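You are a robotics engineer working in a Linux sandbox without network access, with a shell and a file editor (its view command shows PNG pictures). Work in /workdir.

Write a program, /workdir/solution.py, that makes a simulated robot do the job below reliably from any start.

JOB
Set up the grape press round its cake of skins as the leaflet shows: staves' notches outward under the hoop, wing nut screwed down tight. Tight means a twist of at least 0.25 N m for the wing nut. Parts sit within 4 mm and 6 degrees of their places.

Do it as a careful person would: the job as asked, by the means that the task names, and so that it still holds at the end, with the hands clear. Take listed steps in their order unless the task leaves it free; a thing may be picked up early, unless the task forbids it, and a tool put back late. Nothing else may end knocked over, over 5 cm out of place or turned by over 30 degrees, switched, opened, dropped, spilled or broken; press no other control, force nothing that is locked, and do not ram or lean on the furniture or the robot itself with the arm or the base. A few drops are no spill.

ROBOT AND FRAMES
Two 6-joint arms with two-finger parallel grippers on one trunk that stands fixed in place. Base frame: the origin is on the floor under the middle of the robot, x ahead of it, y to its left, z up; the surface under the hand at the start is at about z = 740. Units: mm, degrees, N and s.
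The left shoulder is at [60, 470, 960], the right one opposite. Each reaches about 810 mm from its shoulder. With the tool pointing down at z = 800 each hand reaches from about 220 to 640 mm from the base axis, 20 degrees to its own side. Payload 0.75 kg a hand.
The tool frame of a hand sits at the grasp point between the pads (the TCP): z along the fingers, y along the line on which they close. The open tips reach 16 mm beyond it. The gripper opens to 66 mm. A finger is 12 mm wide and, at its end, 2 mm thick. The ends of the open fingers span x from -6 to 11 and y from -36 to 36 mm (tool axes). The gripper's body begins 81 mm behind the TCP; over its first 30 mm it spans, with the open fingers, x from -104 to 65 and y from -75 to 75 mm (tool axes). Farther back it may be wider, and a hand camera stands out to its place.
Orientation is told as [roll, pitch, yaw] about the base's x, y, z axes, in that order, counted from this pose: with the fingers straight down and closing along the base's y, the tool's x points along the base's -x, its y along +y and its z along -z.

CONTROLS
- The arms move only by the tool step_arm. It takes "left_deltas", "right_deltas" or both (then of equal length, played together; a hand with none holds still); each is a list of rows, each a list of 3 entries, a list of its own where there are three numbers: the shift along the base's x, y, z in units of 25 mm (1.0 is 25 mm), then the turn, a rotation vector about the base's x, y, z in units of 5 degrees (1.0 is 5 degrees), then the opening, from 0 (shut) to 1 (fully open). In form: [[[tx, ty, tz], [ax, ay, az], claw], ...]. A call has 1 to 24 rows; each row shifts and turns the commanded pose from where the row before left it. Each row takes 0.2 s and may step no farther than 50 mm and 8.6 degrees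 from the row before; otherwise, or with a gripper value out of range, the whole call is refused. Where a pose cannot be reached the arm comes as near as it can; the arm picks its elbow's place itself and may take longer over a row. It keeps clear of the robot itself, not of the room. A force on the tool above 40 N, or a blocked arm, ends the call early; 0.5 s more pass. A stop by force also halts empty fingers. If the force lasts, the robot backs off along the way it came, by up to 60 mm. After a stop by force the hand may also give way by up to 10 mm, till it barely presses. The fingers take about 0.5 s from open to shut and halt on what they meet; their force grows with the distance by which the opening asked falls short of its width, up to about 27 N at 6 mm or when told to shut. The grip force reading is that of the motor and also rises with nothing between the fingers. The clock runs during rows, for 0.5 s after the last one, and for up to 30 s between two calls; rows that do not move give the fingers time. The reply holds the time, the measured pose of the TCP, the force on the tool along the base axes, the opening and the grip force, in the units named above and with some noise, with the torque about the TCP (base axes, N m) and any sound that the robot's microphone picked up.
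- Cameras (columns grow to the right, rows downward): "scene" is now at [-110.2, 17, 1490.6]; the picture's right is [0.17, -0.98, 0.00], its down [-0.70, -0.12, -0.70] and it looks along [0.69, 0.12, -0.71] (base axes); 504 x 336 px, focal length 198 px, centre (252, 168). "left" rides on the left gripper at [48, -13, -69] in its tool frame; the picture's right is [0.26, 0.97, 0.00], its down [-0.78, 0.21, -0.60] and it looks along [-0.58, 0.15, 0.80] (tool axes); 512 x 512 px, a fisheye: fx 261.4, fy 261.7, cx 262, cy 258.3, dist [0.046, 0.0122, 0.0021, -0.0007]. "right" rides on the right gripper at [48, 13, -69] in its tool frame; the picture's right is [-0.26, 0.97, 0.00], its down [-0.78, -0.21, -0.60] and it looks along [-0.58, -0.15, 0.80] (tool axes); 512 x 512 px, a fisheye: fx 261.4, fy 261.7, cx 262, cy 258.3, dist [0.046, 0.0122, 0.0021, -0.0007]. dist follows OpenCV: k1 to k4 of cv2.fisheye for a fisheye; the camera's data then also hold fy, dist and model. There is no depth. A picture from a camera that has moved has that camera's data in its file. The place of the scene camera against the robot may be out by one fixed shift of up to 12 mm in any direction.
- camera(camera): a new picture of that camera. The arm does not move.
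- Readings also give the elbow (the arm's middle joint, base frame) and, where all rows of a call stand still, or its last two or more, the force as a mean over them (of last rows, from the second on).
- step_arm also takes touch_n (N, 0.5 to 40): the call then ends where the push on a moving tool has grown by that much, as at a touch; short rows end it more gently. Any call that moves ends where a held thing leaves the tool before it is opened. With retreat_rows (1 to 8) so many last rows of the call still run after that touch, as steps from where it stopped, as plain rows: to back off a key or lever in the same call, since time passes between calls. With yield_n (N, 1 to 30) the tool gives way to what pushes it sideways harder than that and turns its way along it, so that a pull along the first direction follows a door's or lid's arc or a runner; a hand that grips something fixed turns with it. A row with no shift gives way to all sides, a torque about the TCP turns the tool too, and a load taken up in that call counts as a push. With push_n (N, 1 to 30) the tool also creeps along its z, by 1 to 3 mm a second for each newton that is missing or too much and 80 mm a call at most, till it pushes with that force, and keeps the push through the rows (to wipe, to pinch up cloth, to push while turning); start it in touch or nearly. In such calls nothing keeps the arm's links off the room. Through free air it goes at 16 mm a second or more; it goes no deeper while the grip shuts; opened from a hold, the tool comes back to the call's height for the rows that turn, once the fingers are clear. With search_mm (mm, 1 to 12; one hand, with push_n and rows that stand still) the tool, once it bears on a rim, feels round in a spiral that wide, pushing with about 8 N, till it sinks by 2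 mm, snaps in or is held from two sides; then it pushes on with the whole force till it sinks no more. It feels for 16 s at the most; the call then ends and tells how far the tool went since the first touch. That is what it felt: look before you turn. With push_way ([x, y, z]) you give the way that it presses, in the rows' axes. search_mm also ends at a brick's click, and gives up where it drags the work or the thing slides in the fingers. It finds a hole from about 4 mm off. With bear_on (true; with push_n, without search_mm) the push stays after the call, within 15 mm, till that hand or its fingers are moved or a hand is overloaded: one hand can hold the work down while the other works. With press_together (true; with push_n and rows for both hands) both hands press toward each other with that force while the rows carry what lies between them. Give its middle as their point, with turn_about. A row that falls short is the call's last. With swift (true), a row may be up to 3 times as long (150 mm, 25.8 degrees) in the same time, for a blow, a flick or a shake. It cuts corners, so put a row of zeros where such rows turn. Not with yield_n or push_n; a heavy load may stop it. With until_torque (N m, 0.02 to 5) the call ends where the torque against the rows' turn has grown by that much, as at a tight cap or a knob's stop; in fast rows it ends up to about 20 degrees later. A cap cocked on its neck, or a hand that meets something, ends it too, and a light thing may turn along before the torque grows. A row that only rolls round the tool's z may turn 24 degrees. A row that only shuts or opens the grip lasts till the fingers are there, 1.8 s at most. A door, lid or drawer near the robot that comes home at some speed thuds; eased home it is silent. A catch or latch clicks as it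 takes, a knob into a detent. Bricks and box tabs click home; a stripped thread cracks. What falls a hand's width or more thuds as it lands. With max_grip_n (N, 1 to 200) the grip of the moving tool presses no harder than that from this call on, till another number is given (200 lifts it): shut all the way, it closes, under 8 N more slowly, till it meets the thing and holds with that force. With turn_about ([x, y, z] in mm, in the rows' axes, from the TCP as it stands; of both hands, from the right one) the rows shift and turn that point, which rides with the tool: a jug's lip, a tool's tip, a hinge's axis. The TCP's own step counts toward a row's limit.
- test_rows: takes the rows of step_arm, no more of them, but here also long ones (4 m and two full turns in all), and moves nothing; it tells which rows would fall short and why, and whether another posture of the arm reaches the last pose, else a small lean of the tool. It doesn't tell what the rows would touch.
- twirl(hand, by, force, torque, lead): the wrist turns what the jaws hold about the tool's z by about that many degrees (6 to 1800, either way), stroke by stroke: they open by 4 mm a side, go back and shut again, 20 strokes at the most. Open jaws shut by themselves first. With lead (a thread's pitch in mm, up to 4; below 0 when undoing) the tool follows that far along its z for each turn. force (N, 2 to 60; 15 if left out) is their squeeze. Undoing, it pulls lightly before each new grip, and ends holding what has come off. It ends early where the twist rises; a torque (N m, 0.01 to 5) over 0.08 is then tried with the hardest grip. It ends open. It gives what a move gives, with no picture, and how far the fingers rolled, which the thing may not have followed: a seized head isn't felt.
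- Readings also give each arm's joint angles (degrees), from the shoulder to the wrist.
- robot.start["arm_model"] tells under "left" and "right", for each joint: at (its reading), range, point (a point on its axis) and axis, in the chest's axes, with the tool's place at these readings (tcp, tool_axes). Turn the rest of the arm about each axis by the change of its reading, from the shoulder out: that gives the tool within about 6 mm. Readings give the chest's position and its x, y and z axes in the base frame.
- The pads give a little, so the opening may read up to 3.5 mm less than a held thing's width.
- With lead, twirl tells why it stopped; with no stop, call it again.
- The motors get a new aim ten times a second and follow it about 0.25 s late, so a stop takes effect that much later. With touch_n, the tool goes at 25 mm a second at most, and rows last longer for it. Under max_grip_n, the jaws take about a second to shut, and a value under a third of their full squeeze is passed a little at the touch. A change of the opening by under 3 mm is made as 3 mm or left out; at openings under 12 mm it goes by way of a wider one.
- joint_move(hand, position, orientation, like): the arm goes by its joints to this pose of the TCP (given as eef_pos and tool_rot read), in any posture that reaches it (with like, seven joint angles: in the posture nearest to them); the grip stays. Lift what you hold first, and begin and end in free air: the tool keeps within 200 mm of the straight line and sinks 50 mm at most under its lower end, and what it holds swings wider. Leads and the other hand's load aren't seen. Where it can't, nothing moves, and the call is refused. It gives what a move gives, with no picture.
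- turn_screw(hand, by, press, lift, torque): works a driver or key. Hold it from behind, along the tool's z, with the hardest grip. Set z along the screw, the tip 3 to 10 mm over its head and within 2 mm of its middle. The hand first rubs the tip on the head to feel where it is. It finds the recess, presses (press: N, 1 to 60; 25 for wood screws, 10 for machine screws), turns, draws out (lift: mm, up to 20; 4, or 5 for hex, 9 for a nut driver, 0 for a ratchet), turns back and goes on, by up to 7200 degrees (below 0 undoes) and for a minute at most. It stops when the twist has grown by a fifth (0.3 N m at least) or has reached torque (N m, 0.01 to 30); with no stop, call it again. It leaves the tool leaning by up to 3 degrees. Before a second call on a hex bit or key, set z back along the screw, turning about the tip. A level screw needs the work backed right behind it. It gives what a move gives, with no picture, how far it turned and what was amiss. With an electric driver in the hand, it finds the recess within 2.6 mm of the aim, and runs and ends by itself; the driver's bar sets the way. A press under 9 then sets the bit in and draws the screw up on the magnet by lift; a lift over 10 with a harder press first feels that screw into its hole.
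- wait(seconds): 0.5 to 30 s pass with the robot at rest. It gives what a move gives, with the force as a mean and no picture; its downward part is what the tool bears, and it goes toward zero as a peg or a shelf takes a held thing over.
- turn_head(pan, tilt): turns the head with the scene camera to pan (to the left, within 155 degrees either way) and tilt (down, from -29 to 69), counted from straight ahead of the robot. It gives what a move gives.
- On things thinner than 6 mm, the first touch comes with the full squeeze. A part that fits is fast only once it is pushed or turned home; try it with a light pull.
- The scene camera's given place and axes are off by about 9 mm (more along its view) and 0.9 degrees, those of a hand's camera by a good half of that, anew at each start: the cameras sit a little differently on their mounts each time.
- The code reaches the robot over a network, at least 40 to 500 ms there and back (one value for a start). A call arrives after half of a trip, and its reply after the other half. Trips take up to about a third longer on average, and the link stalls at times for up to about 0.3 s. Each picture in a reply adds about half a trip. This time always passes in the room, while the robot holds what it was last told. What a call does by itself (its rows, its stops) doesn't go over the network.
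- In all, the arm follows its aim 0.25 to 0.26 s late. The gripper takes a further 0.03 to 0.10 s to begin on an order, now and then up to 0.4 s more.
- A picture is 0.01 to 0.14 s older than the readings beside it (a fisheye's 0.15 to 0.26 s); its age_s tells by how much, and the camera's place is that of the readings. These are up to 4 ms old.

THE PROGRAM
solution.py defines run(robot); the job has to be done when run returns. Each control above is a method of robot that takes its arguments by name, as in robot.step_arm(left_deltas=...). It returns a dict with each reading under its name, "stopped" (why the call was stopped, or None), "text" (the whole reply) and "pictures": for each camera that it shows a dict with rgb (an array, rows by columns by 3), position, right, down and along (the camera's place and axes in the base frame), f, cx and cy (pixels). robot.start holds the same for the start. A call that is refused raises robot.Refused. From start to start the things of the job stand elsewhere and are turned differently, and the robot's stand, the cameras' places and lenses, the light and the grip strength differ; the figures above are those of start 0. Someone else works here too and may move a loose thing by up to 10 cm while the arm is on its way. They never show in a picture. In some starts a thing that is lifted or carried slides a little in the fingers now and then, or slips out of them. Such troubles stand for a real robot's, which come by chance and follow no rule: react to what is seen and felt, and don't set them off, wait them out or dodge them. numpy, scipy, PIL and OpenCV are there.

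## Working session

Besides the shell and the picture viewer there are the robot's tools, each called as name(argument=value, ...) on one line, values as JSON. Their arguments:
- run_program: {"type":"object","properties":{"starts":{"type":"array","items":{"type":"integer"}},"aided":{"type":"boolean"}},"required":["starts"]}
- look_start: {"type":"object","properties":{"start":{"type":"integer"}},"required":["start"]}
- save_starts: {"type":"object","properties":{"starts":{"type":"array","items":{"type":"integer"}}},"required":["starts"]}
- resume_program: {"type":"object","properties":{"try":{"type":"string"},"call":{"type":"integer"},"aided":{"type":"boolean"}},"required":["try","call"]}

Start 0 reads:
time: 0.0
left_eef_pos: [355.9, 218.8, 1048.5]
left_tool_rot: [0.4, 0.7, -0.1]
left_contact_force: [0.3, -1.0, -0.5]
left_ft_torque: [0.01, 0.0, -0.01]
left_grip_width: 66.0
left_gripper_force: 0.0
left_joint angles: [40.2, 6.0, 0.0, 84.7, 0.2, 90.1, 40.1]
left_elbow: [129.0, 411.0, 1252.1]
right_eef_pos: [279.2, -72.7, 1070.4]
right_tool_rot: [-0.8, 0.4, 0.3]
right_contact_force: [-0.9, 0.6, 1.3]
right_ft_torque: [0.0, -0.02, -0.04]
right_grip_width: 66.0
right_gripper_force: 0.1
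right_joint angles: [61.1, 20.6, 0.0, 59.8, 0.0, 100.6, 60.8]
right_elbow: [138.0, -329.1, 1220.0]
chest position: [-0.2, 0.1, 960.2]
chest axes: [[1.0, 0.0, 0.0], [0.0, 1.0, 0.0], [0.0, 0.0, 1.0]]
head pan, tilt: [9.9, 45.6]
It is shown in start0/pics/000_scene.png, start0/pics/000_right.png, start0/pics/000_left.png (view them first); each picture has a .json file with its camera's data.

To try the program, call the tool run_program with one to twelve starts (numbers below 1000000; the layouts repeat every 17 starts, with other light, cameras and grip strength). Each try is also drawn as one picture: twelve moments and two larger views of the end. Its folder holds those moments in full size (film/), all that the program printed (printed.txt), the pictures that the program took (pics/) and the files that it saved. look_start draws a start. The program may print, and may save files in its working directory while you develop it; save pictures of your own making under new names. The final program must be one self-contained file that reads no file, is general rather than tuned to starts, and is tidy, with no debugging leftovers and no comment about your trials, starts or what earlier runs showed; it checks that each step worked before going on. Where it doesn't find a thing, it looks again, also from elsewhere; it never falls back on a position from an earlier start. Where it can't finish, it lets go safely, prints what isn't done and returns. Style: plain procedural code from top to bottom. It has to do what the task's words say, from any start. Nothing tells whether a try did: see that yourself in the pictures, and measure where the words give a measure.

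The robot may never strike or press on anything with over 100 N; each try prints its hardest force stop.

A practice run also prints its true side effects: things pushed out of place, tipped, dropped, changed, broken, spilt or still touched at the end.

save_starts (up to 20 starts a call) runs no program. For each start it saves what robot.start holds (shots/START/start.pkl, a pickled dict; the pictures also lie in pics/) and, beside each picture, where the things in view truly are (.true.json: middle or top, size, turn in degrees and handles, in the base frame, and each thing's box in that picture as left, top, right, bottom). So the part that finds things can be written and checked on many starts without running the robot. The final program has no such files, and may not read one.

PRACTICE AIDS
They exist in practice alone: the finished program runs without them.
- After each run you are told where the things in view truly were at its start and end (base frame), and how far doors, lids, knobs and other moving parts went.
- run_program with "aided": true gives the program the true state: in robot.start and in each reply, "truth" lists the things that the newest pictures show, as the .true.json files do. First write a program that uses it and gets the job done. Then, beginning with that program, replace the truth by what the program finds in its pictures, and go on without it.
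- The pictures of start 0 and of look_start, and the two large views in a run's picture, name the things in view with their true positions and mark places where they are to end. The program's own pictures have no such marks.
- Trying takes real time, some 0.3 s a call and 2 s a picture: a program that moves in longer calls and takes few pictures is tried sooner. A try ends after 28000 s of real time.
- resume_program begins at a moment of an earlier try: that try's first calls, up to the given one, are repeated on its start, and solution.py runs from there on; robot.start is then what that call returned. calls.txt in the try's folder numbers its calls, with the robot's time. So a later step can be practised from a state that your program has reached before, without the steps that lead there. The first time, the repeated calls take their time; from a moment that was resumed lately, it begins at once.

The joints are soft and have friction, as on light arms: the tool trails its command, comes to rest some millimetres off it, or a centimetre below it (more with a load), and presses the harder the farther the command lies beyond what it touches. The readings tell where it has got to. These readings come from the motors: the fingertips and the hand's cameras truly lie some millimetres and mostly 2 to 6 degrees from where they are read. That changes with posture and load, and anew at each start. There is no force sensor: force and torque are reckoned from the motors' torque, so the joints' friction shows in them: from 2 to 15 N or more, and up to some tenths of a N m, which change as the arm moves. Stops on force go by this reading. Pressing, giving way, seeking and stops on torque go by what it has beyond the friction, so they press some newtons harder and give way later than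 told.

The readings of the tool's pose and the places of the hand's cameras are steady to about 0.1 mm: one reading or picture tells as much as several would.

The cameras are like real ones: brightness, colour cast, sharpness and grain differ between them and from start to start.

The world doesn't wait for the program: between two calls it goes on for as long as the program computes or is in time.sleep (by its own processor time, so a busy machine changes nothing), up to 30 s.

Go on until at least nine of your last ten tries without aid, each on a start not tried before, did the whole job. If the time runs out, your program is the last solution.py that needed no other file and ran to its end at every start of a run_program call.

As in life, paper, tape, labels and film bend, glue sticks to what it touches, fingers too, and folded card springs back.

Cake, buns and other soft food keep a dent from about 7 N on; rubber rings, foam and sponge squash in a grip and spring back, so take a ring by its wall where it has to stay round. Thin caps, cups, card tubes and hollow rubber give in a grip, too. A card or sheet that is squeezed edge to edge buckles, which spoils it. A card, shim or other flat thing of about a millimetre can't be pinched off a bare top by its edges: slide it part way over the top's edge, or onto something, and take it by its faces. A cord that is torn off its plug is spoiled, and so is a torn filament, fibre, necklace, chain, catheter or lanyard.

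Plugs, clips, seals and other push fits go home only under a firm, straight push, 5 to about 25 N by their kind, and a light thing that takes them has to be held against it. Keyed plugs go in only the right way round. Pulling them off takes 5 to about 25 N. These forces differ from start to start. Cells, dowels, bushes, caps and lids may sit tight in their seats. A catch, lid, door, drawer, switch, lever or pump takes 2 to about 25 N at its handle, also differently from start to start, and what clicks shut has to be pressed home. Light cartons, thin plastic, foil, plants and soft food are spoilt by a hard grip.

```bash
cd /workdir; ls -laR . | head -60; cat start0/pics/*.json; nproc; free -g; python3 -V
```

```text
.:
total 16
drwxr-xr-x  4 agent agent 4096 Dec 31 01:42 .
drwxr-xr-x 22 root  root  4096 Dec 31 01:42 ..
drwxr-xr-x  2 agent agent 4096 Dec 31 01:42 pics
drwxr-xr-x  3 agent agent 4096 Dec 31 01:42 start0

./pics:
total 8
drwxr-xr-x 2 agent agent 4096 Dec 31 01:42 .
drwxr-xr-x 4 agent agent 4096 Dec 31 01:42 ..

./start0:
total 12
drwxr-xr-x 3 agent agent 4096 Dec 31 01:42 .
drwxr-xr-x 4 agent agent 4096 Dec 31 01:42 ..
drwxr-xr-x 2 agent agent 4096 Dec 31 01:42 pics

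./start0/pics:
total 944
drwxr-xr-x 2 agent agent   4096 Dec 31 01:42 .
drwxr-xr-x 3 agent agent   4096 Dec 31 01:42 ..
-rw-r--r-- 1 agent agent    270 Jan  1  1970 000_left.json
-rw-r--r-- 1 agent agent 336121 Jan  1  1970 000_left.png
-rw-r--r-- 1 agent agent    272 Jan  1  1970 000_right.json
-rw-r--r-- 1 agent agent 376264 Jan  1  1970 000_right.png
-rw-r--r-- 1 agent agent    192 Jan  1  1970 000_scene.json
-rw-r--r-- 1 agent agent 228689 Jan  1  1970 000_scene.png
{"position": [309.1, 206.1, 1117.9], "right": [-0.2547, 0.967, 0.0085], "down": [0.7837, 0.2013, 0.5877], "along": [0.5665, 0.1563, -0.8091], "f": 261.4, "cx": 262.0, "cy": 258.3, "fy": 261.7, "dist": [0.046, 0.0122, 0.0021, -0.0007], "model": "fisheye", "age_s": 0.257}{"position": [231.5, -59.8, 1139.4], "right": [0.2509, 0.9679, -0.0171], "down": [0.7814, -0.192, 0.5937], "along": [0.5713, -0.1624, -0.8044], "f": 261.4, "cx": 262.0, "cy": 258.3, "fy": 261.7, "dist": [0.046, 0.0122, 0.0021, -0.0007], "model": "fisheye", "age_s": 0.163}{"position": [-110.2, 17.0, 1490.6], "right": [0.1727, -0.985, 0.0], "down": [-0.7034, -0.1233, -0.7], "along": [0.6895, 0.1209, -0.7141], "f": 198.0, "cx": 252.0, "cy": 168.0, "age_s": 0.032}2
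               total        used        free      shared  buff/cache   available
Mem:               3           0           3           0           0           3
Swap:              0           0           0
Python 3.13.15
```

View /workdir/start0/pics/000_scene.png

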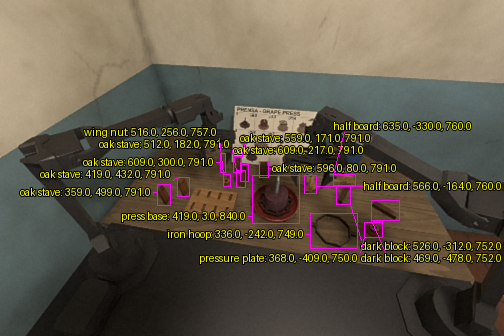

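View /workdir/start0/pics/000_right.png

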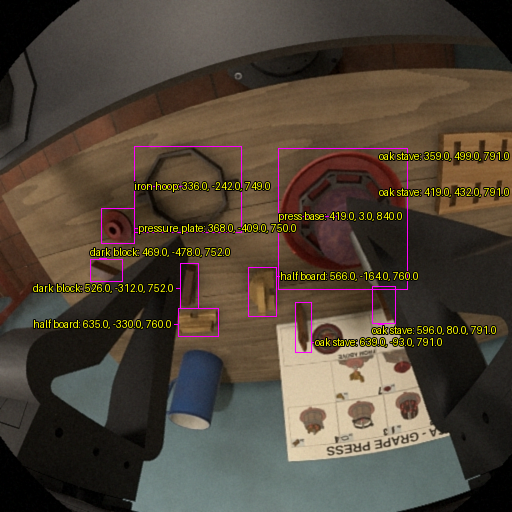

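View /workdir/start0/pics/000_left.png

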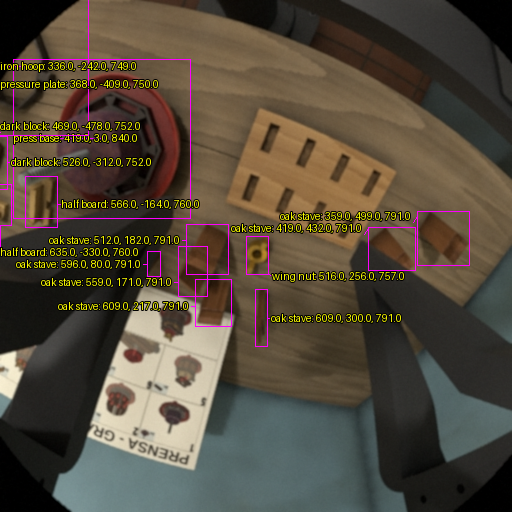

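save_starts(starts=[0,1,2,3,4,5,6,7,8,9,10,11,12,13,14,15,16])

```text
shots/0: start.pkl, pics/000_scene.true.json, pics/000_right.true.json, pics/000_left.true.json
shots/1: start.pkl, pics/000_scene.true.json, pics/000_right.true.json, pics/000_left.true.json
shots/2: start.pkl, pics/000_scene.true.json, pics/000_right.true.json, pics/000_left.true.json
shots/3: start.pkl, pics/000_scene.true.json, pics/000_right.true.json, pics/000_left.true.json
shots/4: start.pkl, pics/000_scene.true.json, pics/000_right.true.json, pics/000_left.true.json
shots/5: start.pkl, pics/000_scene.true.json, pics/000_right.true.json, pics/000_left.true.json
shots/6: start.pkl, pics/000_scene.true.json, pics/000_right.true.json, pics/000_left.true.json
shots/7: start.pkl, pics/000_scene.true.json, pics/000_right.true.json, pics/000_left.true.json
shots/8: start.pkl, pics/000_scene.true.json, pics/000_right.true.json, pics/000_left.true.json
shots/9: start.pkl, pics/000_scene.true.json, pics/000_right.true.json, pics/000_left.true.json
shots/10: start.pkl, pics/000_scene.true.json, pics/000_right.true.json, pics/000_left.true.json
shots/11: start.pkl, pics/000_scene.true.json, pics/000_right.true.json, pics/000_left.true.json
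shots/12: start.pkl, pics/000_scene.true.json, pics/000_right.true.json, pics/000_left.true.json
shots/13: start.pkl, pics/000_scene.true.json, pics/000_right.true.json, pics/000_left.true.json
shots/14: start.pkl, pics/000_scene.true.json, pics/000_right.true.json, pics/000_left.true.json
shots/15: start.pkl, pics/000_scene.true.json, pics/000_right.true.json, pics/000_left.true.json
shots/16: start.pkl, pics/000_scene.true.json, pics/000_right.true.json, pics/000_left.true.json
```

look_start(start=1)

```text
time: 0.0
left_eef_pos: [326.2, 133.4, 1036.4]
left_tool_rot: [0.7, 0.7, -0.2]
left_contact_force: [1.0, -1.0, -0.9]
left_ft_torque: [0.02, -0.03, -0.01]
left_grip_width: 65.9
left_gripper_force: 0.0
left_joint angles: [51.6, 14.5, 0.0, 75.4, 0.2, 91.1, 51.3]
left_elbow: [142.1, 366.1, 1236.0]
right_eef_pos: [326.2, -134.2, 992.2]
right_tool_rot: [-0.7, 0.5, 0.3]
right_contact_force: [-0.5, 0.2, -0.5]
right_ft_torque: [-0.01, -0.04, 0.02]
right_grip_width: 65.9
right_gripper_force: 0.1
right_joint angles: [51.6, 14.9, 0.0, 83.3, 0.0, 82.7, 51.3]
right_elbow: [143.9, -363.9, 1235.1]
chest position: [0.2, 0.0, 959.9]
chest axes: [[1.0, 0.0, 0.0], [0.0, 1.0, 0.0], [0.0, 0.0, 1.0]]
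head pan, tilt: [2.9, 56.0]
pictures: runs/002_start1/pics/000_scene.png, runs/002_start1/pics/000_right.png, runs/002_start1/pics/000_left.png
```

```bash
cd /workdir; ls -R shots/0 runs; python3 -c "
import json
for n in ['scene','right','left']:
    print(n, open(f'shots/0/pics/000_{n}.true.json').read())
"; python3 -c "
import pickle
d=pickle.load(open('shots/0/start.pkl','rb'))
for k,v in d.items():
    if k=='pictures':
        for c,p in v.items(): print(c,{a:(b if a!='rgb' else b.shape) for a,b in p.items()})
    else: print(k,repr(v))
"; pip list 2>/dev/null
```

```text
runs:
002_start1

runs/002_start1:
pics

runs/002_start1/pics:
000_left.json
000_left.png
000_right.json
000_right.png
000_scene.json
000_scene.png

shots/0:
pics
start.pkl

shots/0/pics:
000_left.json
000_left.png
000_left.true.json
000_right.json
000_right.png
000_right.true.json
000_scene.json
000_scene.png
000_scene.true.json
scene {"time_s": 0.0, "things": [{"name": "press base", "centre": [419.0, 3.0, 840.0], "size": [204.0, 204.0, 201.0], "yaw": -100.0, "tilt": 0, "foot_top_z": [740.0, 941.0], "box": [252, 175, 299, 223]}, {"name": "oak stave", "centre": [609.0, 217.0, 791.0], "size": [12.0, 38.0, 102.0], "yaw": -164.0, "tilt": 0, "foot_top_z": [740.0, 842.0], "box": [233, 156, 241, 172]}, {"name": "oak stave", "centre": [596.0, 80.0, 791.0], "size": [12.0, 38.0, 102.0], "yaw": -170.0, "tilt": 0, "foot_top_z": [740.0, 842.0], "box": [259, 161, 268, 177]}, {"name": "oak stave", "centre": [419.0, 432.0, 791.0], "size": [12.0, 38.0, 102.0], "yaw": -111.0, "tilt": 0, "foot_top_z": [740.0, 842.0], "box": [177, 177, 189, 196]}, {"name": "oak stave", "centre": [359.0, 499.0, 791.0], "size": [12.0, 38.0, 102.0], "yaw": -89.0, "tilt": 0, "foot_top_z": [740.0, 842.0], "box": [157, 184, 170, 205]},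 {"name": "oak stave", "centre": [639.0, -93.0, 791.0], "size": [12.0, 38.0, 102.0], "yaw": 100.0, "tilt": 0, "foot_top_z": [740.0, 842.0]}, {"name": "oak stave", "centre": [609.0, 300.0, 791.0], "size": [12.0, 38.0, 102.0], "yaw": 114.0, "tilt": 0, "foot_top_z": [740.0, 842.0], "box": [220, 153, 225, 172]}, {"name": "oak stave", "centre": [512.0, 182.0, 791.0], "size": [12.0, 38.0, 102.0], "yaw": 172.0, "tilt": 0, "foot_top_z": [740.0, 842.0], "box": [236, 170, 245, 187]}, {"name": "oak stave", "centre": [559.0, 171.0, 791.0], "size": [12.0, 38.0, 102.0], "yaw": -30.0, "tilt": 0, "foot_top_z": [740.0, 842.0], "box": [240, 164, 248, 181]}, {"name": "iron hoop", "centre": [336.0, -242.0, 749.0], "size": [181.0, 134.0, 18.0], "yaw": 84.0, "tilt": 0, "foot_top_z": [740.0, 758.0], "box": [310, 213, 357, 248]}, {"name": "half board", "centre": [566.0, -164.0, 760.0], "size": [52.0, 105.0, 41.0], "yaw": -99.0, "tilt": 0, "foot_top_z": [740.0, 781.0], "box": [304, 175, 316, 193]}, {"name": "dark block", "centre": [526.0, -312.0, 752.0], "size": [100.0, 24.0, 24.0], "yaw": -29.0, "tilt": 0, "foot_top_z": [740.0, 764.0], "box": [336, 186, 350, 204]}, {"name": "half board", "centre": [635.0, -330.0, 760.0], "size": [52.0, 105.0, 41.0], "yaw": -1.0, "tilt": 0, "foot_top_z": [740.0, 781.0], "box": [333, 174, 355, 185]}, {"name": "dark block", "centre": [469.0, -478.0, 752.0], "size": [100.0, 24.0, 24.0], "yaw": 54.0, "tilt": 0, "foot_top_z": [740.0, 764.0], "box": [371, 200, 399, 220]}, {"name": "pressure plate", "centre": [368.0, -409.0, 750.0], "size": [68.0, 68.0, 20.0], "yaw": -166.0, "tilt": 0, "foot_top_z": [740.0, 760.0], "box": [364, 222, 382, 237]}, {"name": "wing nut", "centre": [516.0, 256.0, 757.0], "size": [60.0, 32.0, 34.0], "yaw": -6.0, "tilt": 0, "foot_top_z": [740.0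, 774.0], "box": [223, 174, 230, 186]}]}
right {"time_s": 0.0, "things": [{"name": "press base", "centre": [419.0, 3.0, 840.0], "size": [204.0, 204.0, 201.0], "yaw": -100.0, "tilt": 0, "foot_top_z": [740.0, 941.0], "box": [278, 148, 407, 289]}, {"name": "oak stave", "centre": [609.0, 217.0, 791.0], "size": [12.0, 38.0, 102.0], "yaw": -164.0, "tilt": 0, "foot_top_z": [740.0, 842.0]}, {"name": "oak stave", "centre": [596.0, 80.0, 791.0], "size": [12.0, 38.0, 102.0], "yaw": -170.0, "tilt": 0, "foot_top_z": [740.0, 842.0], "box": [372, 286, 395, 323]}, {"name": "oak stave", "centre": [419.0, 432.0, 791.0], "size": [12.0, 38.0, 102.0], "yaw": -111.0, "tilt": 0, "foot_top_z": [740.0, 842.0], "box": [526, 171, 580, 216]}, {"name": "oak stave", "centre": [359.0, 499.0, 791.0], "size": [12.0, 38.0, 102.0], "yaw": -89.0, "tilt": 0, "foot_top_z": [740.0, 842.0], "box": [551, 140, 576, 171]}, {"name": "oak stave", "centre": [639.0, -93.0, 791.0], "size": [12.0, 38.0, 102.0], "yaw": 100.0, "tilt": 0, "foot_top_z": [740.0, 842.0], "box": [295, 302, 311, 352]}, {"name": "oak stave", "centre": [609.0, 300.0, 791.0], "size": [12.0, 38.0, 102.0], "yaw": 114.0, "tilt": 0, "foot_top_z": [740.0, 842.0]}, {"name": "oak stave", "centre": [512.0, 182.0, 791.0], "size": [12.0, 38.0, 102.0], "yaw": 172.0, "tilt": 0, "foot_top_z": [740.0, 842.0]}, {"name": "oak stave", "centre": [559.0, 171.0, 791.0], "size": [12.0, 38.0, 102.0], "yaw": -30.0, "tilt": 0, "foot_top_z": [740.0, 842.0]}, {"name": "iron hoop", "centre": [336.0, -242.0, 749.0], "size": [181.0, 134.0, 18.0], "yaw": 84.0, "tilt": 0, "foot_top_z": [740.0, 758.0], "box": [134, 146, 241, 232]}, {"name": "half board", "centre": [566.0, -164.0, 760.0], "size": [52.0, 105.0, 41.0], "yaw": -99.0, "tilt": 0, "foot_top_z": [740.0, 781.0], "box":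 [248, 267, 276, 316]}, {"name": "dark block", "centre": [526.0, -312.0, 752.0], "size": [100.0, 24.0, 24.0], "yaw": -29.0, "tilt": 0, "foot_top_z": [740.0, 764.0], "box": [180, 263, 198, 308]}, {"name": "half board", "centre": [635.0, -330.0, 760.0], "size": [52.0, 105.0, 41.0], "yaw": -1.0, "tilt": 0, "foot_top_z": [740.0, 781.0], "box": [178, 308, 218, 336]}, {"name": "dark block", "centre": [469.0, -478.0, 752.0], "size": [100.0, 24.0, 24.0], "yaw": 54.0, "tilt": 0, "foot_top_z": [740.0, 764.0], "box": [90, 259, 122, 281]}, {"name": "pressure plate", "centre": [368.0, -409.0, 750.0], "size": [68.0, 68.0, 20.0], "yaw": -166.0, "tilt": 0, "foot_top_z": [740.0, 760.0], "box": [101, 208, 134, 243]}, {"name": "wing nut", "centre": [516.0, 256.0, 757.0], "size": [60.0, 32.0, 34.0], "yaw": -6.0, "tilt": 0, "foot_top_z": [740.0, 774.0]}]}
left {"time_s": 0.0, "things": [{"name": "press base", "centre": [419.0, 3.0, 840.0], "size": [204.0, 204.0, 201.0], "yaw": -100.0, "tilt": 0, "foot_top_z": [740.0, 941.0], "box": [13, 59, 190, 218]}, {"name": "oak stave", "centre": [609.0, 217.0, 791.0], "size": [12.0, 38.0, 102.0], "yaw": -164.0, "tilt": 0, "foot_top_z": [740.0, 842.0], "box": [195, 279, 231, 326]}, {"name": "oak stave", "centre": [596.0, 80.0, 791.0], "size": [12.0, 38.0, 102.0], "yaw": -170.0, "tilt": 0, "foot_top_z": [740.0, 842.0], "box": [147, 251, 160, 276]}, {"name": "oak stave", "centre": [419.0, 432.0, 791.0], "size": [12.0, 38.0, 102.0], "yaw": -111.0, "tilt": 0, "foot_top_z": [740.0, 842.0], "box": [368, 227, 415, 270]}, {"name": "oak stave", "centre": [359.0, 499.0, 791.0], "size": [12.0, 38.0, 102.0], "yaw": -89.0, "tilt": 0, "foot_top_z": [740.0, 842.0], "box": [417, 211, 469, 265]}, {"name": "oak stave", "centre": [639.0, -93.0, 791.0], "size": [12.0, 38.0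, 102.0], "yaw": 100.0, "tilt": 0, "foot_top_z": [740.0, 842.0]}, {"name": "oak stave", "centre": [609.0, 300.0, 791.0], "size": [12.0, 38.0, 102.0], "yaw": 114.0, "tilt": 0, "foot_top_z": [740.0, 842.0], "box": [255, 289, 267, 346]}, {"name": "oak stave", "centre": [512.0, 182.0, 791.0], "size": [12.0, 38.0, 102.0], "yaw": 172.0, "tilt": 0, "foot_top_z": [740.0, 842.0], "box": [186, 224, 228, 274]}, {"name": "oak stave", "centre": [559.0, 171.0, 791.0], "size": [12.0, 38.0, 102.0], "yaw": -30.0, "tilt": 0, "foot_top_z": [740.0, 842.0], "box": [178, 246, 207, 296]}, {"name": "iron hoop", "centre": [336.0, -242.0, 749.0], "size": [181.0, 134.0, 18.0], "yaw": 84.0, "tilt": 0, "foot_top_z": [740.0, 758.0], "box": [-42, -7, 88, 135]}, {"name": "half board", "centre": [566.0, -164.0, 760.0], "size": [52.0, 105.0, 41.0], "yaw": -99.0, "tilt": 0, "foot_top_z": [740.0, 781.0], "box": [25, 176, 57, 227]}, {"name": "dark block", "centre": [526.0, -312.0, 752.0], "size": [100.0, 24.0, 24.0], "yaw": -29.0, "tilt": 0, "foot_top_z": [740.0, 764.0], "box": [-23, 136, 7, 189]}, {"name": "half board", "centre": [635.0, -330.0, 760.0], "size": [52.0, 105.0, 41.0], "yaw": -1.0, "tilt": 0, "foot_top_z": [740.0, 781.0], "box": [-31, 184, 11, 225]}, {"name": "dark block", "centre": [469.0, -478.0, 752.0], "size": [100.0, 24.0, 24.0], "yaw": 54.0, "tilt": 0, "foot_top_z": [740.0, 764.0], "box": [-47, 123, -34, 146]}, {"name": "pressure plate", "centre": [368.0, -409.0, 750.0], "size": [68.0, 68.0, 20.0], "yaw": -166.0, "tilt": 0, "foot_top_z": [740.0, 760.0], "box": [-34, 65, -16, 98]}, {"name": "wing nut", "centre": [516.0, 256.0, 757.0], "size": [60.0, 32.0, 34.0], "yaw": -6.0, "tilt": 0, "foot_top_z": [740.0, 774.0], "box": [246, 236, 268, 274]}]}
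stopped None
text 'time: 0.0\nleft_eef_pos: [355.9, 218.8, 1048.5]\nleft_tool_rot: [0.4, 0.7, -0.1]\nleft_contact_force: [0.3, -1.0, -0.5]\nleft_ft_torque: [0.01, 0.0, -0.01]\nleft_grip_width: 66.0\nleft_gripper_force: 0.0\nleft_joint angles: [40.2, 6.0, 0.0, 84.7, 0.2, 90.1, 40.1]\nleft_elbow: [129.0, 411.0, 1252.1]\nright_eef_pos: [279.2, -72.7, 1070.4]\nright_tool_rot: [-0.8, 0.4, 0.3]\nright_contact_force: [-0.9, 0.6, 1.3]\nright_ft_torque: [0.0, -0.02, -0.04]\nright_grip_width: 66.0\nright_gripper_force: 0.1\nright_joint angles: [61.1, 20.6, 0.0, 59.8, 0.0, 100.6, 60.8]\nright_elbow: [138.0, -329.1, 1220.0]\nchest position: [-0.2, 0.1, 960.2]\nchest axes: [[1.0, 0.0, 0.0], [0.0, 1.0, 0.0], [0.0, 0.0, 1.0]]\nhead pan, tilt: [9.9, 45.6]'
time 0.0
left_eef_pos [355.9, 218.8, 1048.5]
left_tool_rot [0.4, 0.7, -0.1]
left_contact_force [0.3, -1.0, -0.5]
left_ft_torque [0.01, 0.0, -0.01]
left_grip_width 66.0
left_gripper_force 0.0
left_joint angles [40.2, 6.0, 0.0, 84.7, 0.2, 90.1, 40.1]
left_elbow [129.0, 411.0, 1252.1]
right_eef_pos [279.2, -72.7, 1070.4]
right_tool_rot [-0.8, 0.4, 0.3]
right_contact_force [-0.9, 0.6, 1.3]
right_ft_torque [0.0, -0.02, -0.04]
right_grip_width 66.0
right_gripper_force 0.1
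right_joint angles [61.1, 20.6, 0.0, 59.8, 0.0, 100.6, 60.8]
right_elbow [138.0, -329.1, 1220.0]
chest position [-0.2, 0.1, 960.2]
chest axes [[1.0, 0.0, 0.0], [0.0, 1.0, 0.0], [0.0, 0.0, 1.0]]
head pan, tilt [9.9, 45.6]
scene {'position': array([-110.2,   17. , 1490.6]), 'right': array([ 0.1727, -0.985 ,  0.    ]), 'down': array([-0.7034, -0.1233, -0.7   ]), 'along': array([ 0.6895,  0.1209, -0.7141]), 'f': 198.0, 'cx': 252.0, 'cy': 168.0, 'age_s': 0.032, 'rgb': (336, 504, 3)}
right {'position': array([ 231.5,  -59.8, 1139.4]), 'right': array([ 0.2509,  0.9679, -0.0171]), 'down': array([ 0.7814, -0.192 ,  0.5937]), 'along': array([ 0.5713, -0.1624, -0.8044]), 'f': 261.4, 'cx': 262.0, 'cy': 258.3, 'fy': 261.7, 'dist': array([ 0.046 ,  0.0122,  0.0021, -0.0007]), 'model': 'fisheye', 'age_s': 0.163, 'rgb': (512, 512, 3)}
left {'position': array([ 309.1,  206.1, 1117.9]), 'right': array([-0.2547,  0.967 ,  0.0085]), 'down': array([0.7837, 0.2013, 0.5877]), 'along': array([ 0.5665,  0.1563, -0.8091]), 'f': 261.4, 'cx': 262.0, 'cy': 258.3, 'fy': 261.7, 'dist': array([ 0.046 ,  0.0122,  0.0021, -0.0007]), 'model': 'fisheye', 'age_s': 0.257, 'rgb': (512, 512, 3)}
arm_model {'left': {'at': [40.21, 6.03, 0.0, 84.66, 0.19, 90.12, 40.09], 'range': [[-175.0, 175.0], [-104.0, 70.0], [0.0, 0.0], [2.0, 178.0], [-175.0, 175.0], [-105.0, 126.0], [-175.0, 175.0]], 'point': [[60.0, 470.0, -48.0], [60.0, 470.0, 0.0], [60.0, 470.0, 0.0], [129.3, 411.4, 292.1], [282.0, 282.3, 289.6], [358.4, 217.8, 288.4], [357.0, 218.5, 183.7]], 'axis': [[0.0, 0.0, -1.0], [0.6456, 0.7637, 0.0], [0.0, 0.0, 0.0], [0.6456, 0.7637, 0.0], [-0.7637, 0.6455, 0.0122], [0.6455, 0.7637, -0.0033], [0.0131, -0.0067, 0.9999]], 'slides': [False, False, False, False, False, False, False], 'tcp': [355.9, 219.1, 88.7], 'tool_axes':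 [[-0.9999, 0.0013, 0.0123], [0.0014, 1.0, 0.0067], [-0.0123, 0.0067, -0.9999]]}, 'right': {'at': [61.14, 20.6, 0.0, 59.76, -0.01, 100.56, 60.8], 'range': [[-175.0, 175.0], [-104.0, 70.0], [0.0, 0.0], [2.0, 178.0], [-175.0, 175.0], [-105.0, 126.0], [-175.0, 175.0]], 'point': [[60.0, -470.0, -48.1], [60.0, -470.0, 0.0], [60.0, -470.0, 0.0], [137.9, -328.7, 259.9], [233.0, -156.1, 293.3], [280.6, -69.7, 310.1], [279.8, -71.2, 205.4]], 'axis': [[0.0, 0.0, 1.0], [-0.8758, 0.4827, 0.0], [0.0, 0.0, 0.0], [-0.8758, 0.4827, 0.0], [0.4759, 0.8634, 0.1674], [-0.8758, 0.4827, -0.0001], [-0.0077, -0.0142, -0.9999]], 'slides': [False, False, False, False, False, False, False], 'tcp': [279.2, -72.6, 110.4], 'tool_axes': [[-1.0, -0.005, 0.007], [-0.0051, 0.9999, -0.0142], [-0.0069, -0.0142, -0.9999]]}}
```

```bash
cd /workdir; mkdir -p dev tmp; cat > dev/mont.py <<'E'
import pickle,cv2,numpy as np,sys
ims=[]
for s in range(17):
    d=pickle.load(open(f'shots/{s}/start.pkl','rb'))
    im=d['pictures']['scene']['rgb'][:,:,::-1].copy()
    cv2.putText(im,str(s),(5,20),0,0.7,(0,255,255),2)
    ims.append(im)
ims.append(ims[0]*0)
for k in range(2):
    g=np.vstack([np.hstack(ims[k*9+r*3:k*9+r*3+3]) for r in range(3)])
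    cv2.imwrite(f'tmp/scenes{k}.png',g)
d=pickle.load(open(f'shots/0/start.pkl','rb'))
im=d['pictures']['right']['rgb'][:,:,::-1]
cv2.imwrite('tmp/r0.png',cv2.resize(im,None,fx=2.5,fy=2.5,interpolation=cv2.INTER_CUBIC))
E
python3 dev/mont.py; python3 -c "import cv2,scipy,numpy,PIL;print(cv2.__version__,scipy.__version__,numpy.__version__)"; python3 -c "import matplotlib" ; python3 -c "import torch"; python3 -c "import sklearn"; python3 -c "import numba"; which gcc g++ cc
```

```text
4.12.0 1.16.1 2.3.5Traceback (most recent call last):
  File "<string>", line 1, in <module>
    import matplotlib
ModuleNotFoundError: No module named 'matplotlib'
Traceback (most recent call last):
  File "<string>", line 1, in <module>
    import torch
ModuleNotFoundError: No module named 'torch'
Traceback (most recent call last):
  File "<string>", line 1, in <module>
    import sklearn
ModuleNotFoundError: No module named 'sklearn'
Traceback (most recent call last):
  File "<string>", line 1, in <module>
    import numba
ModuleNotFoundError: No module named 'numba'
which: no gcc in (/usr/local/sbin:/usr/local/bin:/usr/sbin:/usr/bin:/sbin:/bin)
which: no g++ in (/usr/local/sbin:/usr/local/bin:/usr/sbin:/usr/bin:/sbin:/bin)
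which: no cc in (/usr/local/sbin:/usr/local/bin:/usr/sbin:/usr/bin:/sbin:/bin)
```

View /workdir/tmp/scenes0.png

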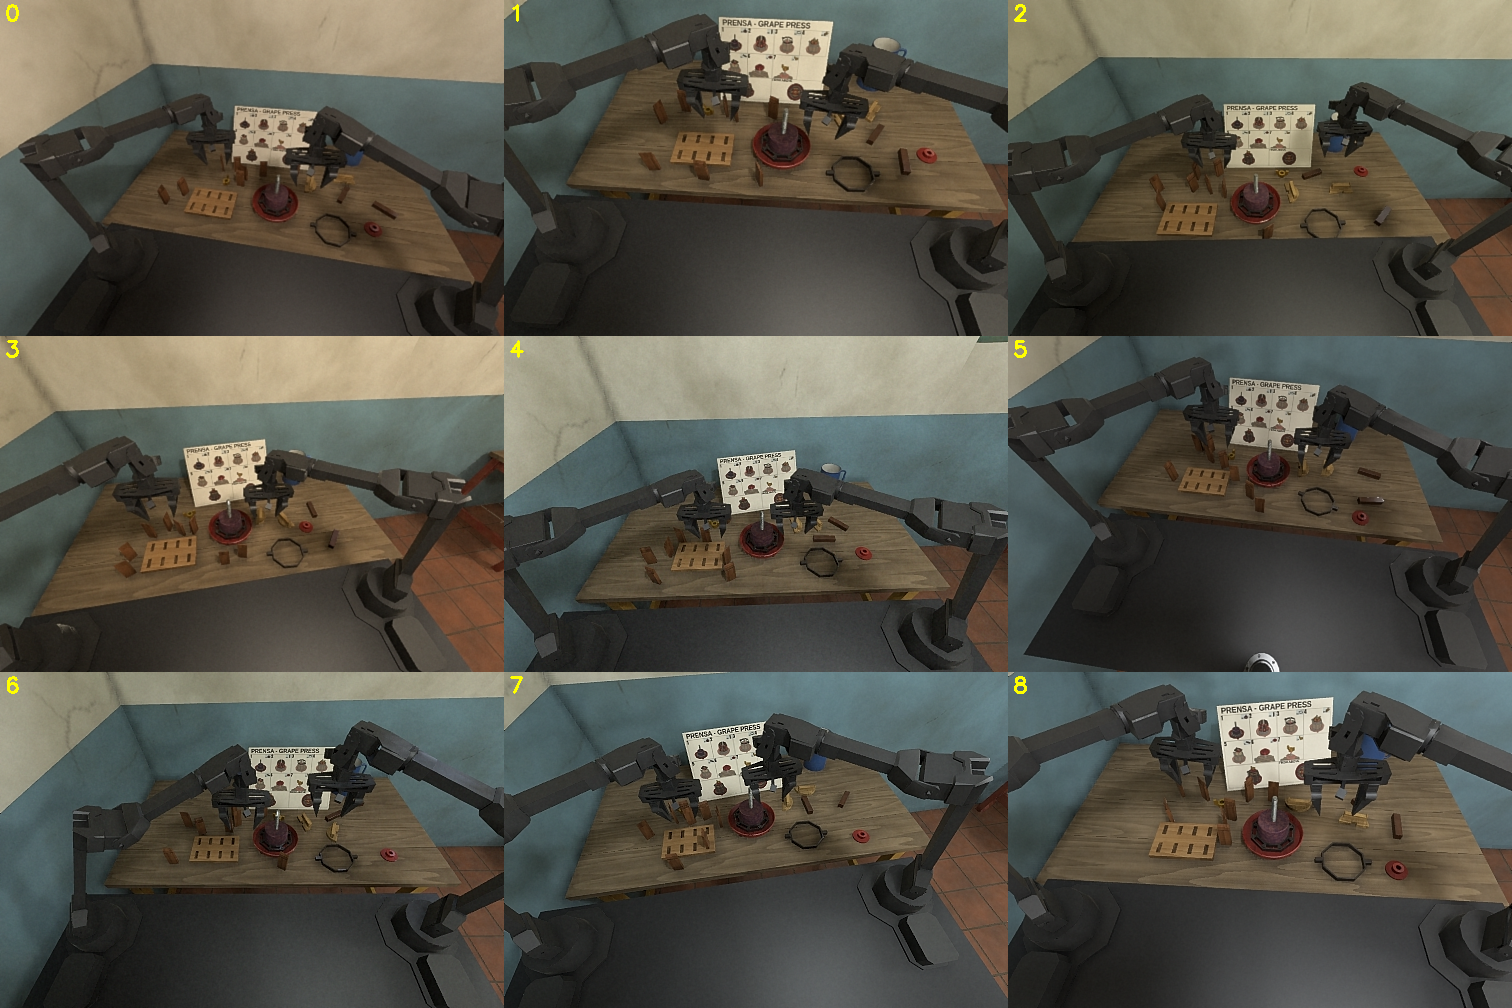

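View /workdir/tmp/scenes1.png

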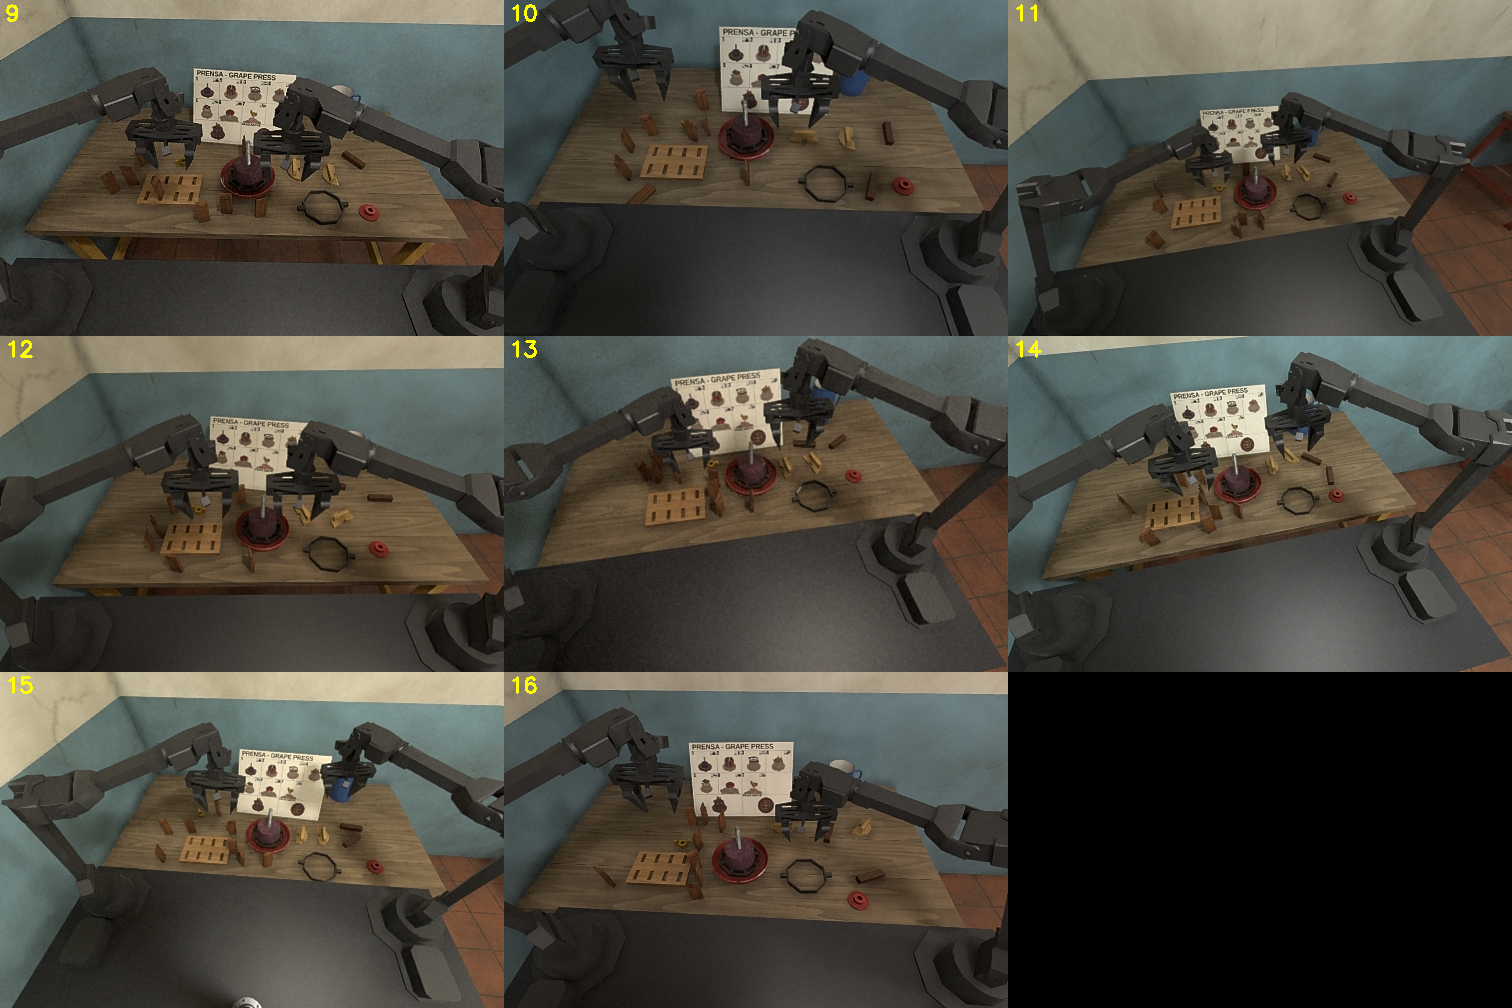

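View /workdir/tmp/r0.png

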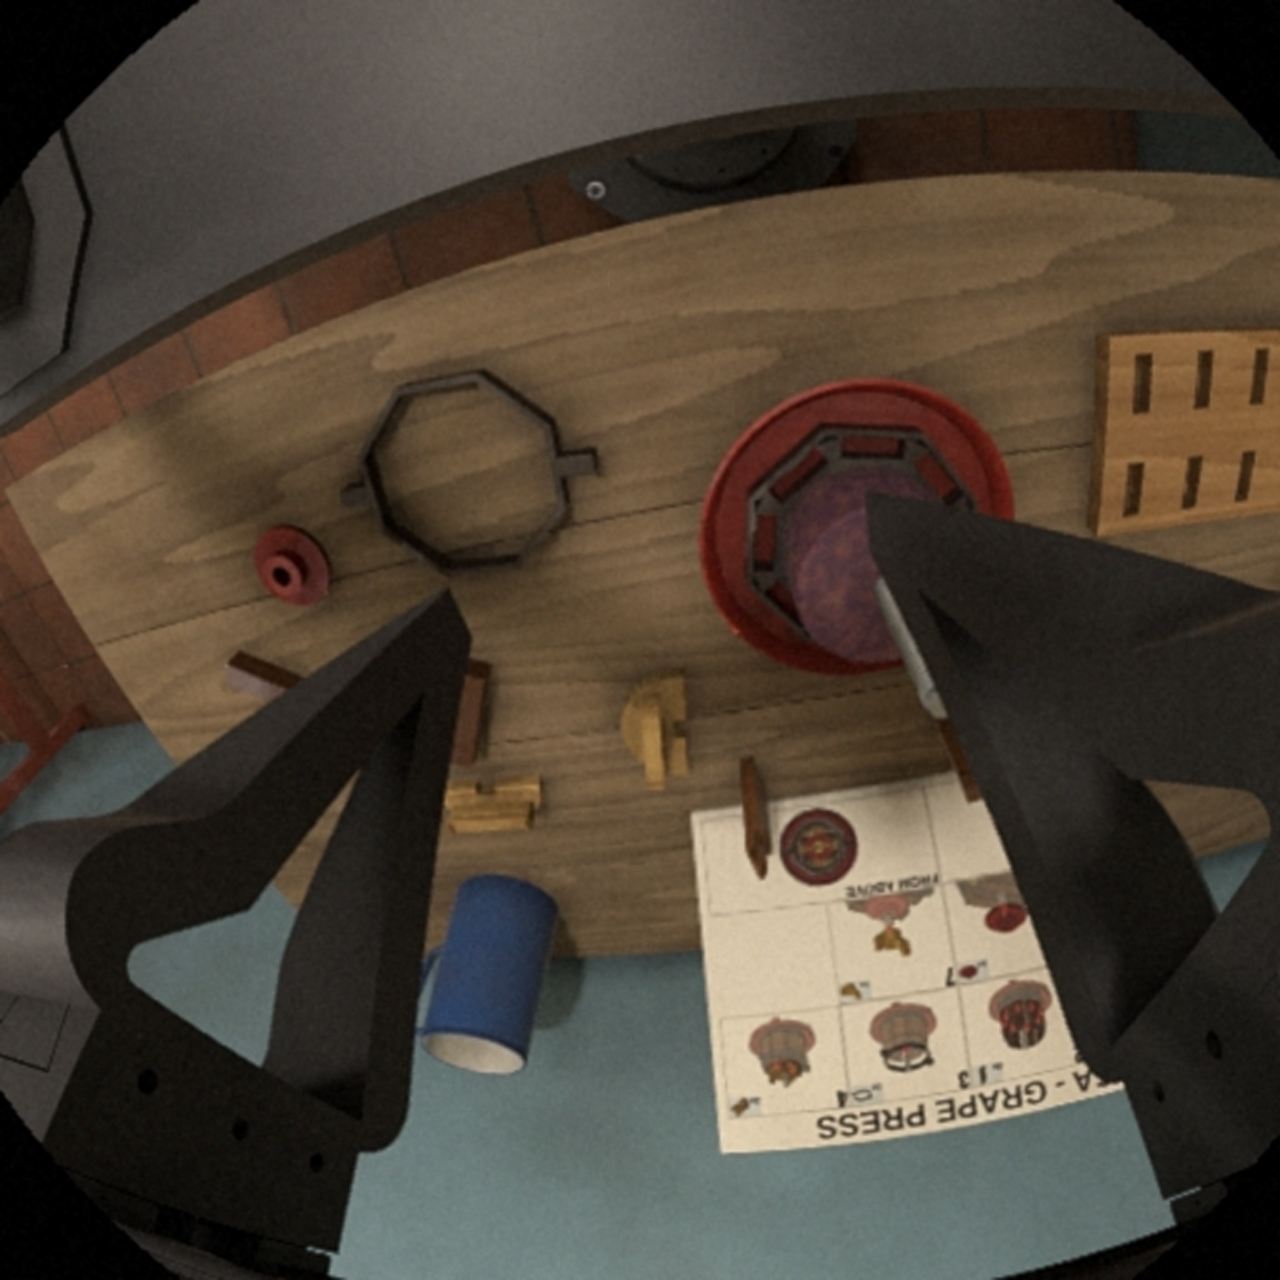

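```bash
cd /workdir; cat > dev/tr.py <<'E'
import json,sys
for s in range(17):
    T=json.load(open(f'shots/{s}/pics/000_scene.true.json'))['things']
    print('--',s, len(T))
    for n in ['press base','oak stave','iron hoop','half board','dark block','pressure plate','wing nut']:
        print('  ',n,' '.join(f"({t['centre'][0]:.0f},{t['centre'][1]:.0f},{t['centre'][2]:.0f} y{t['yaw']:.0f}"+(f" t{t['tilt']}" if t['tilt'] else '')+')' for t in T if t['name']==n))
    for t in T:
        if set(t)-{'name','centre','size','yaw','tilt','foot_top_z','box'}: print(t)
print(set((t['name'],tuple(t['size'])) for s in range(17) for t in json.load(open(f'shots/{s}/pics/000_scene.true.json'))['things']))
E
python3 dev/tr.py
```

```text
-- 0 16
   press base (419,3,840 y-100)
   oak stave (609,217,791 y-164) (596,80,791 y-170) (419,432,791 y-111) (359,499,791 y-89) (639,-93,791 y100) (609,300,791 y114) (512,182,791 y172) (559,171,791 y-30)
   iron hoop (336,-242,749 y84)
   half board (566,-164,760 y-99) (635,-330,760 y-1)
   dark block (526,-312,752 y-29) (469,-478,752 y54)
   pressure plate (368,-409,750 y-166)
   wing nut (516,256,757 y-6)
-- 1 16
   press base (451,-44,840 y-88)
   oak stave (339,393,791 y7) (614,-9,791 y152) (309,28,791 y-65) (620,179,791 y109) (565,423,791 y65) (630,345,791 y169) (311,215,791 y173) (596,137,791 y111)
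   iron hoop (359,-289,749 y-88)
   half board (632,-275,760 y-70) (665,-403,760 y58)
   dark block (540,-399,752 y-35) (419,-475,752 y173)
   pressure plate (459,-569,750 y38)
   wing nut (624,254,757 y-125)
-- 2 16
   press base (367,-8,840 y-94)
   oak stave (545,164,791 y-133) (364,379,791 y102) (529,265,791 y-96) (452,421,791 y55) (223,-50,791 y30) (425,127,791 y91) (456,266,791 y-121) (445,198,791 y122)
   iron hoop (272,-273,749 y-86)
   half board (431,-173,760 y-83) (451,-391,760 y1)
   dark block (536,-280,752 y-68) (305,-527,752 y-48)
   pressure plate (559,-530,750 y104)
   wing nut (538,-134,757 y-96)
-- 3 16
   press base (474,-27,840 y-89)
   oak stave (488,141,791 y60) (324,-63,791 y-15) (484,201,791 y-40) (304,12,791 y0) (490,331,791 y-16) (527,259,791 y78) (316,383,791 y26) (391,395,791 y50)
   iron hoop (309,-257,749 y-94)
   half board (531,-184,760 y-102) (482,-293,760 y112)
   dark block (534,-461,752 y-2) (341,-489,752 y-40)
   pressure plate (434,-392,750 y-3)
   wing nut (593,170,757 y-77)
-- 4 16
   press base (500,-39,840 y79)
   oak stave (323,92,791 y-154) (400,113,791 y60) (519,334,791 y-25) (411,438,791 y-169) (452,367,791 y86) (511,216,791 y175) (319,388,791 y159) (648,126,791 y63)
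   iron hoop (385,-287,749 y-87)
   half board (606,-224,760 y-86) (614,-323,760 y-67)
   dark block (505,-333,752 y87) (599,-432,752 y-138)
   pressure plate (423,-488,750 y-9)
   wing nut (619,194,757 y-107)
-- 5 16
   press base (522,55,840 y180)
   oak stave (310,68,791 y-6) (376,120,791 y149) (464,202,791 y3) (639,426,791 y-11) (438,486,791 y-106) (540,269,791 y-149) (571,347,791 y-33) (639,361,791 y-120)
   iron hoop (388,-176,749 y-112)
   half board (571,-115,760 y-92) (585,-233,760 y-101)
   dark block (577,-426,752 y72) (415,-403,752 y95)
   pressure plate (328,-352,750 y8)
   wing nut (607,250,757 y160)
-- 6 16
   press base (474,-84,840 y-92)
   oak stave (543,133,791 y-8) (585,94,791 y31) (648,112,791 y65) (535,263,791 y-160) (364,361,791 y-176) (335,-104,791 y146) (644,-39,791 y52) (582,339,791 y-10)
   iron hoop (380,-343,749 y-87)
   half board (594,-246,760 y-74) (527,-359,760 y70)
   dark block (635,-395,752 y-62) (721,-521,752 y103)
   pressure plate (397,-578,750 y134)
   wing nut (623,-111,757 y-115)
-- 7 16
   press base (499,-86,840 y3)
   oak stave (395,110,796 y-90) (314,225,791 y179) (574,196,791 y-170) (490,355,791 y41) (537,178,791 y23) (563,250,791 y112) (556,110,791 y-155) (509,54,791 y103)
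   iron hoop (389,-303,749 y-93)
   half board (590,-271,760 y-102) (650,-379,760 y176)
   dark block (553,-356,752 y-178) (559,-539,752 y-40)
   pressure plate (346,-531,750 y20)
   wing nut (618,223,757 y-95)
-- 8 16
   press base (415,-8,840 y-2)
   oak stave (493,144,791 y164) (610,355,791 y127) (474,359,791 y117) (591,256,791 y-44) (594,-4,791 y-8) (383,149,791 y178) (596,85,791 y-123) (445,157,791 y-71)
   iron hoop (332,-238,749 y90)
   half board (567,-100,760 y175) (512,-300,760 y-11)
   dark block (612,-352,752 y116) (486,-445,752 y-9)
   pressure plate (311,-405,750 y-7)
   wing nut (559,187,757 y102)
-- 9 16
   press base (535,10,840 y-90)
   oak stave (381,-36,791 y15) (474,492,791 y49) (445,314,796 y-90) (621,434,791 y83) (675,30,791 y97) (391,79,791 y176) (358,150,791 y-166) (511,438,791 y0)
   iron hoop (419,-254,749 y-83)
   half board (595,-170,760 y86) (568,-305,760 y90)
   dark block (685,-262,752 y134) (654,-421,752 y37)
   pressure plate (401,-412,750 y20)
   wing nut (623,272,757 y-58)
-- 10 16
   press base (483,46,840 y-170)
   oak stave (242,374,746 y4 t90) (315,32,791 y-85) (440,460,791 y95) (323,434,791 y-77) (513,400,791 y-155) (655,226,791 y-158) (525,194,791 y-69) (490,245,791 y154)
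   iron hoop (312,-224,749 y-94)
   half board (513,-165,760 y1) (506,-320,760 y86)
   dark block (535,-481,752 y-7) (302,-371,752 y-21)
   pressure plate (311,-478,750 y179)
   wing nut (543,267,757 y74)
-- 11 16
   press base (435,-90,840 y-90)
   oak stave (414,342,791 y42) (247,6,791 y-85) (269,-87,791 y107) (254,327,791 y-132) (583,178,791 y-128) (514,373,791 y112) (292,-12,791 y169) (579,-59,791 y1)
   iron hoop (328,-322,749 y-85)
   half board (547,-271,760 y79) (533,-374,760 y-78)
   dark block (462,-503,752 y-44) (634,-515,752 y-128)
   pressure plate (342,-540,750 y-52)
   wing nut (500,84,757 y81)
-- 12 16
   press base (461,-22,840 y-98)
   oak stave (311,18,791 y-76) (645,313,791 y-72) (577,336,791 y58) (397,381,791 y104) (623,63,791 y-160) (303,269,791 y-11) (587,118,791 y100) (456,371,791 y135)
   iron hoop (362,-255,749 y-100)
   half board (548,-197,760 y-75) (527,-336,760 y29)
   dark block (724,-363,752 y-113) (635,-537,752 y86)
   pressure plate (380,-441,750 y18)
   wing nut (571,237,757 y73)
-- 13 16
   press base (474,-107,840 y-1)
   oak stave (461,38,791 y-23) (334,-86,791 y89) (602,261,791 y-139) (522,261,791 y-127) (540,307,791 y-116) (410,44,791 y20) (508,184,791 y117) (332,26,791 y-112)
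   iron hoop (351,-335,749 y-85)
   half board (506,-262,760 y-85) (513,-385,760 y-75)
   dark block (629,-372,752 y-105) (620,-525,752 y-58)
   pressure plate (425,-526,750 y26)
   wing nut (567,48,757 y73)
-- 14 16
   press base (508,-42,840 y-87)
   oak stave (372,64,791 y-13) (311,304,791 y-163) (319,93,791 y-155) (483,410,791 y131) (581,103,791 y-84) (361,-21,791 y-50) (464,107,791 y108) (578,193,791 y-35)
   iron hoop (381,-278,749 y-94)
   half board (601,-222,760 y-92) (647,-318,760 y108)
   dark block (606,-418,752 y43) (485,-463,752 y-16)
   pressure plate (372,-448,750 y80)
   wing nut (571,265,757 y22)
-- 15 16
   press base (421,-38,840 y-90)
   oak stave (330,113,791 y177) (434,331,791 y5) (276,-41,791 y-157) (438,132,791 y15) (415,442,791 y-171) (281,65,791 y-89) (273,418,791 y101) (562,223,791 y125)
   iron hoop (284,-264,749 y-102)
   half board (445,-201,760 y-100) (450,-302,760 y-93)
   dark block (514,-444,752 y83) (432,-430,752 y-54)
   pressure plate (305,-503,750 y-166)
   wing nut (543,313,757 y-152)
-- 16 16
   press base (420,103,840 y-90)
   oak stave (613,323,791 y-174) (390,260,791 y-148) (311,547,791 y-28) (274,233,791 y9) (487,270,791 y71) (629,271,791 y-92) (593,195,791 y72) (335,234,791 y96)
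   iron hoop (379,-134,749 y-86)
   half board (604,-53,760 y180) (621,-389,760 y-127)
   dark block (589,-242,752 y-19) (384,-358,752 y-69)
   pressure plate (293,-300,750 y-100)
   wing nut (499,338,757 y96)
{('pressure plate', (68.0, 68.0, 20.0)), ('dark block', (100.0, 24.0, 24.0)), ('half board', (52.0, 105.0, 41.0)), ('wing nut', (60.0, 32.0, 34.0)), ('oak stave', (12.0, 38.0, 102.0)), ('iron hoop', (181.0, 134.0, 18.0)), ('press base', (204.0, 204.0, 201.0))}
```

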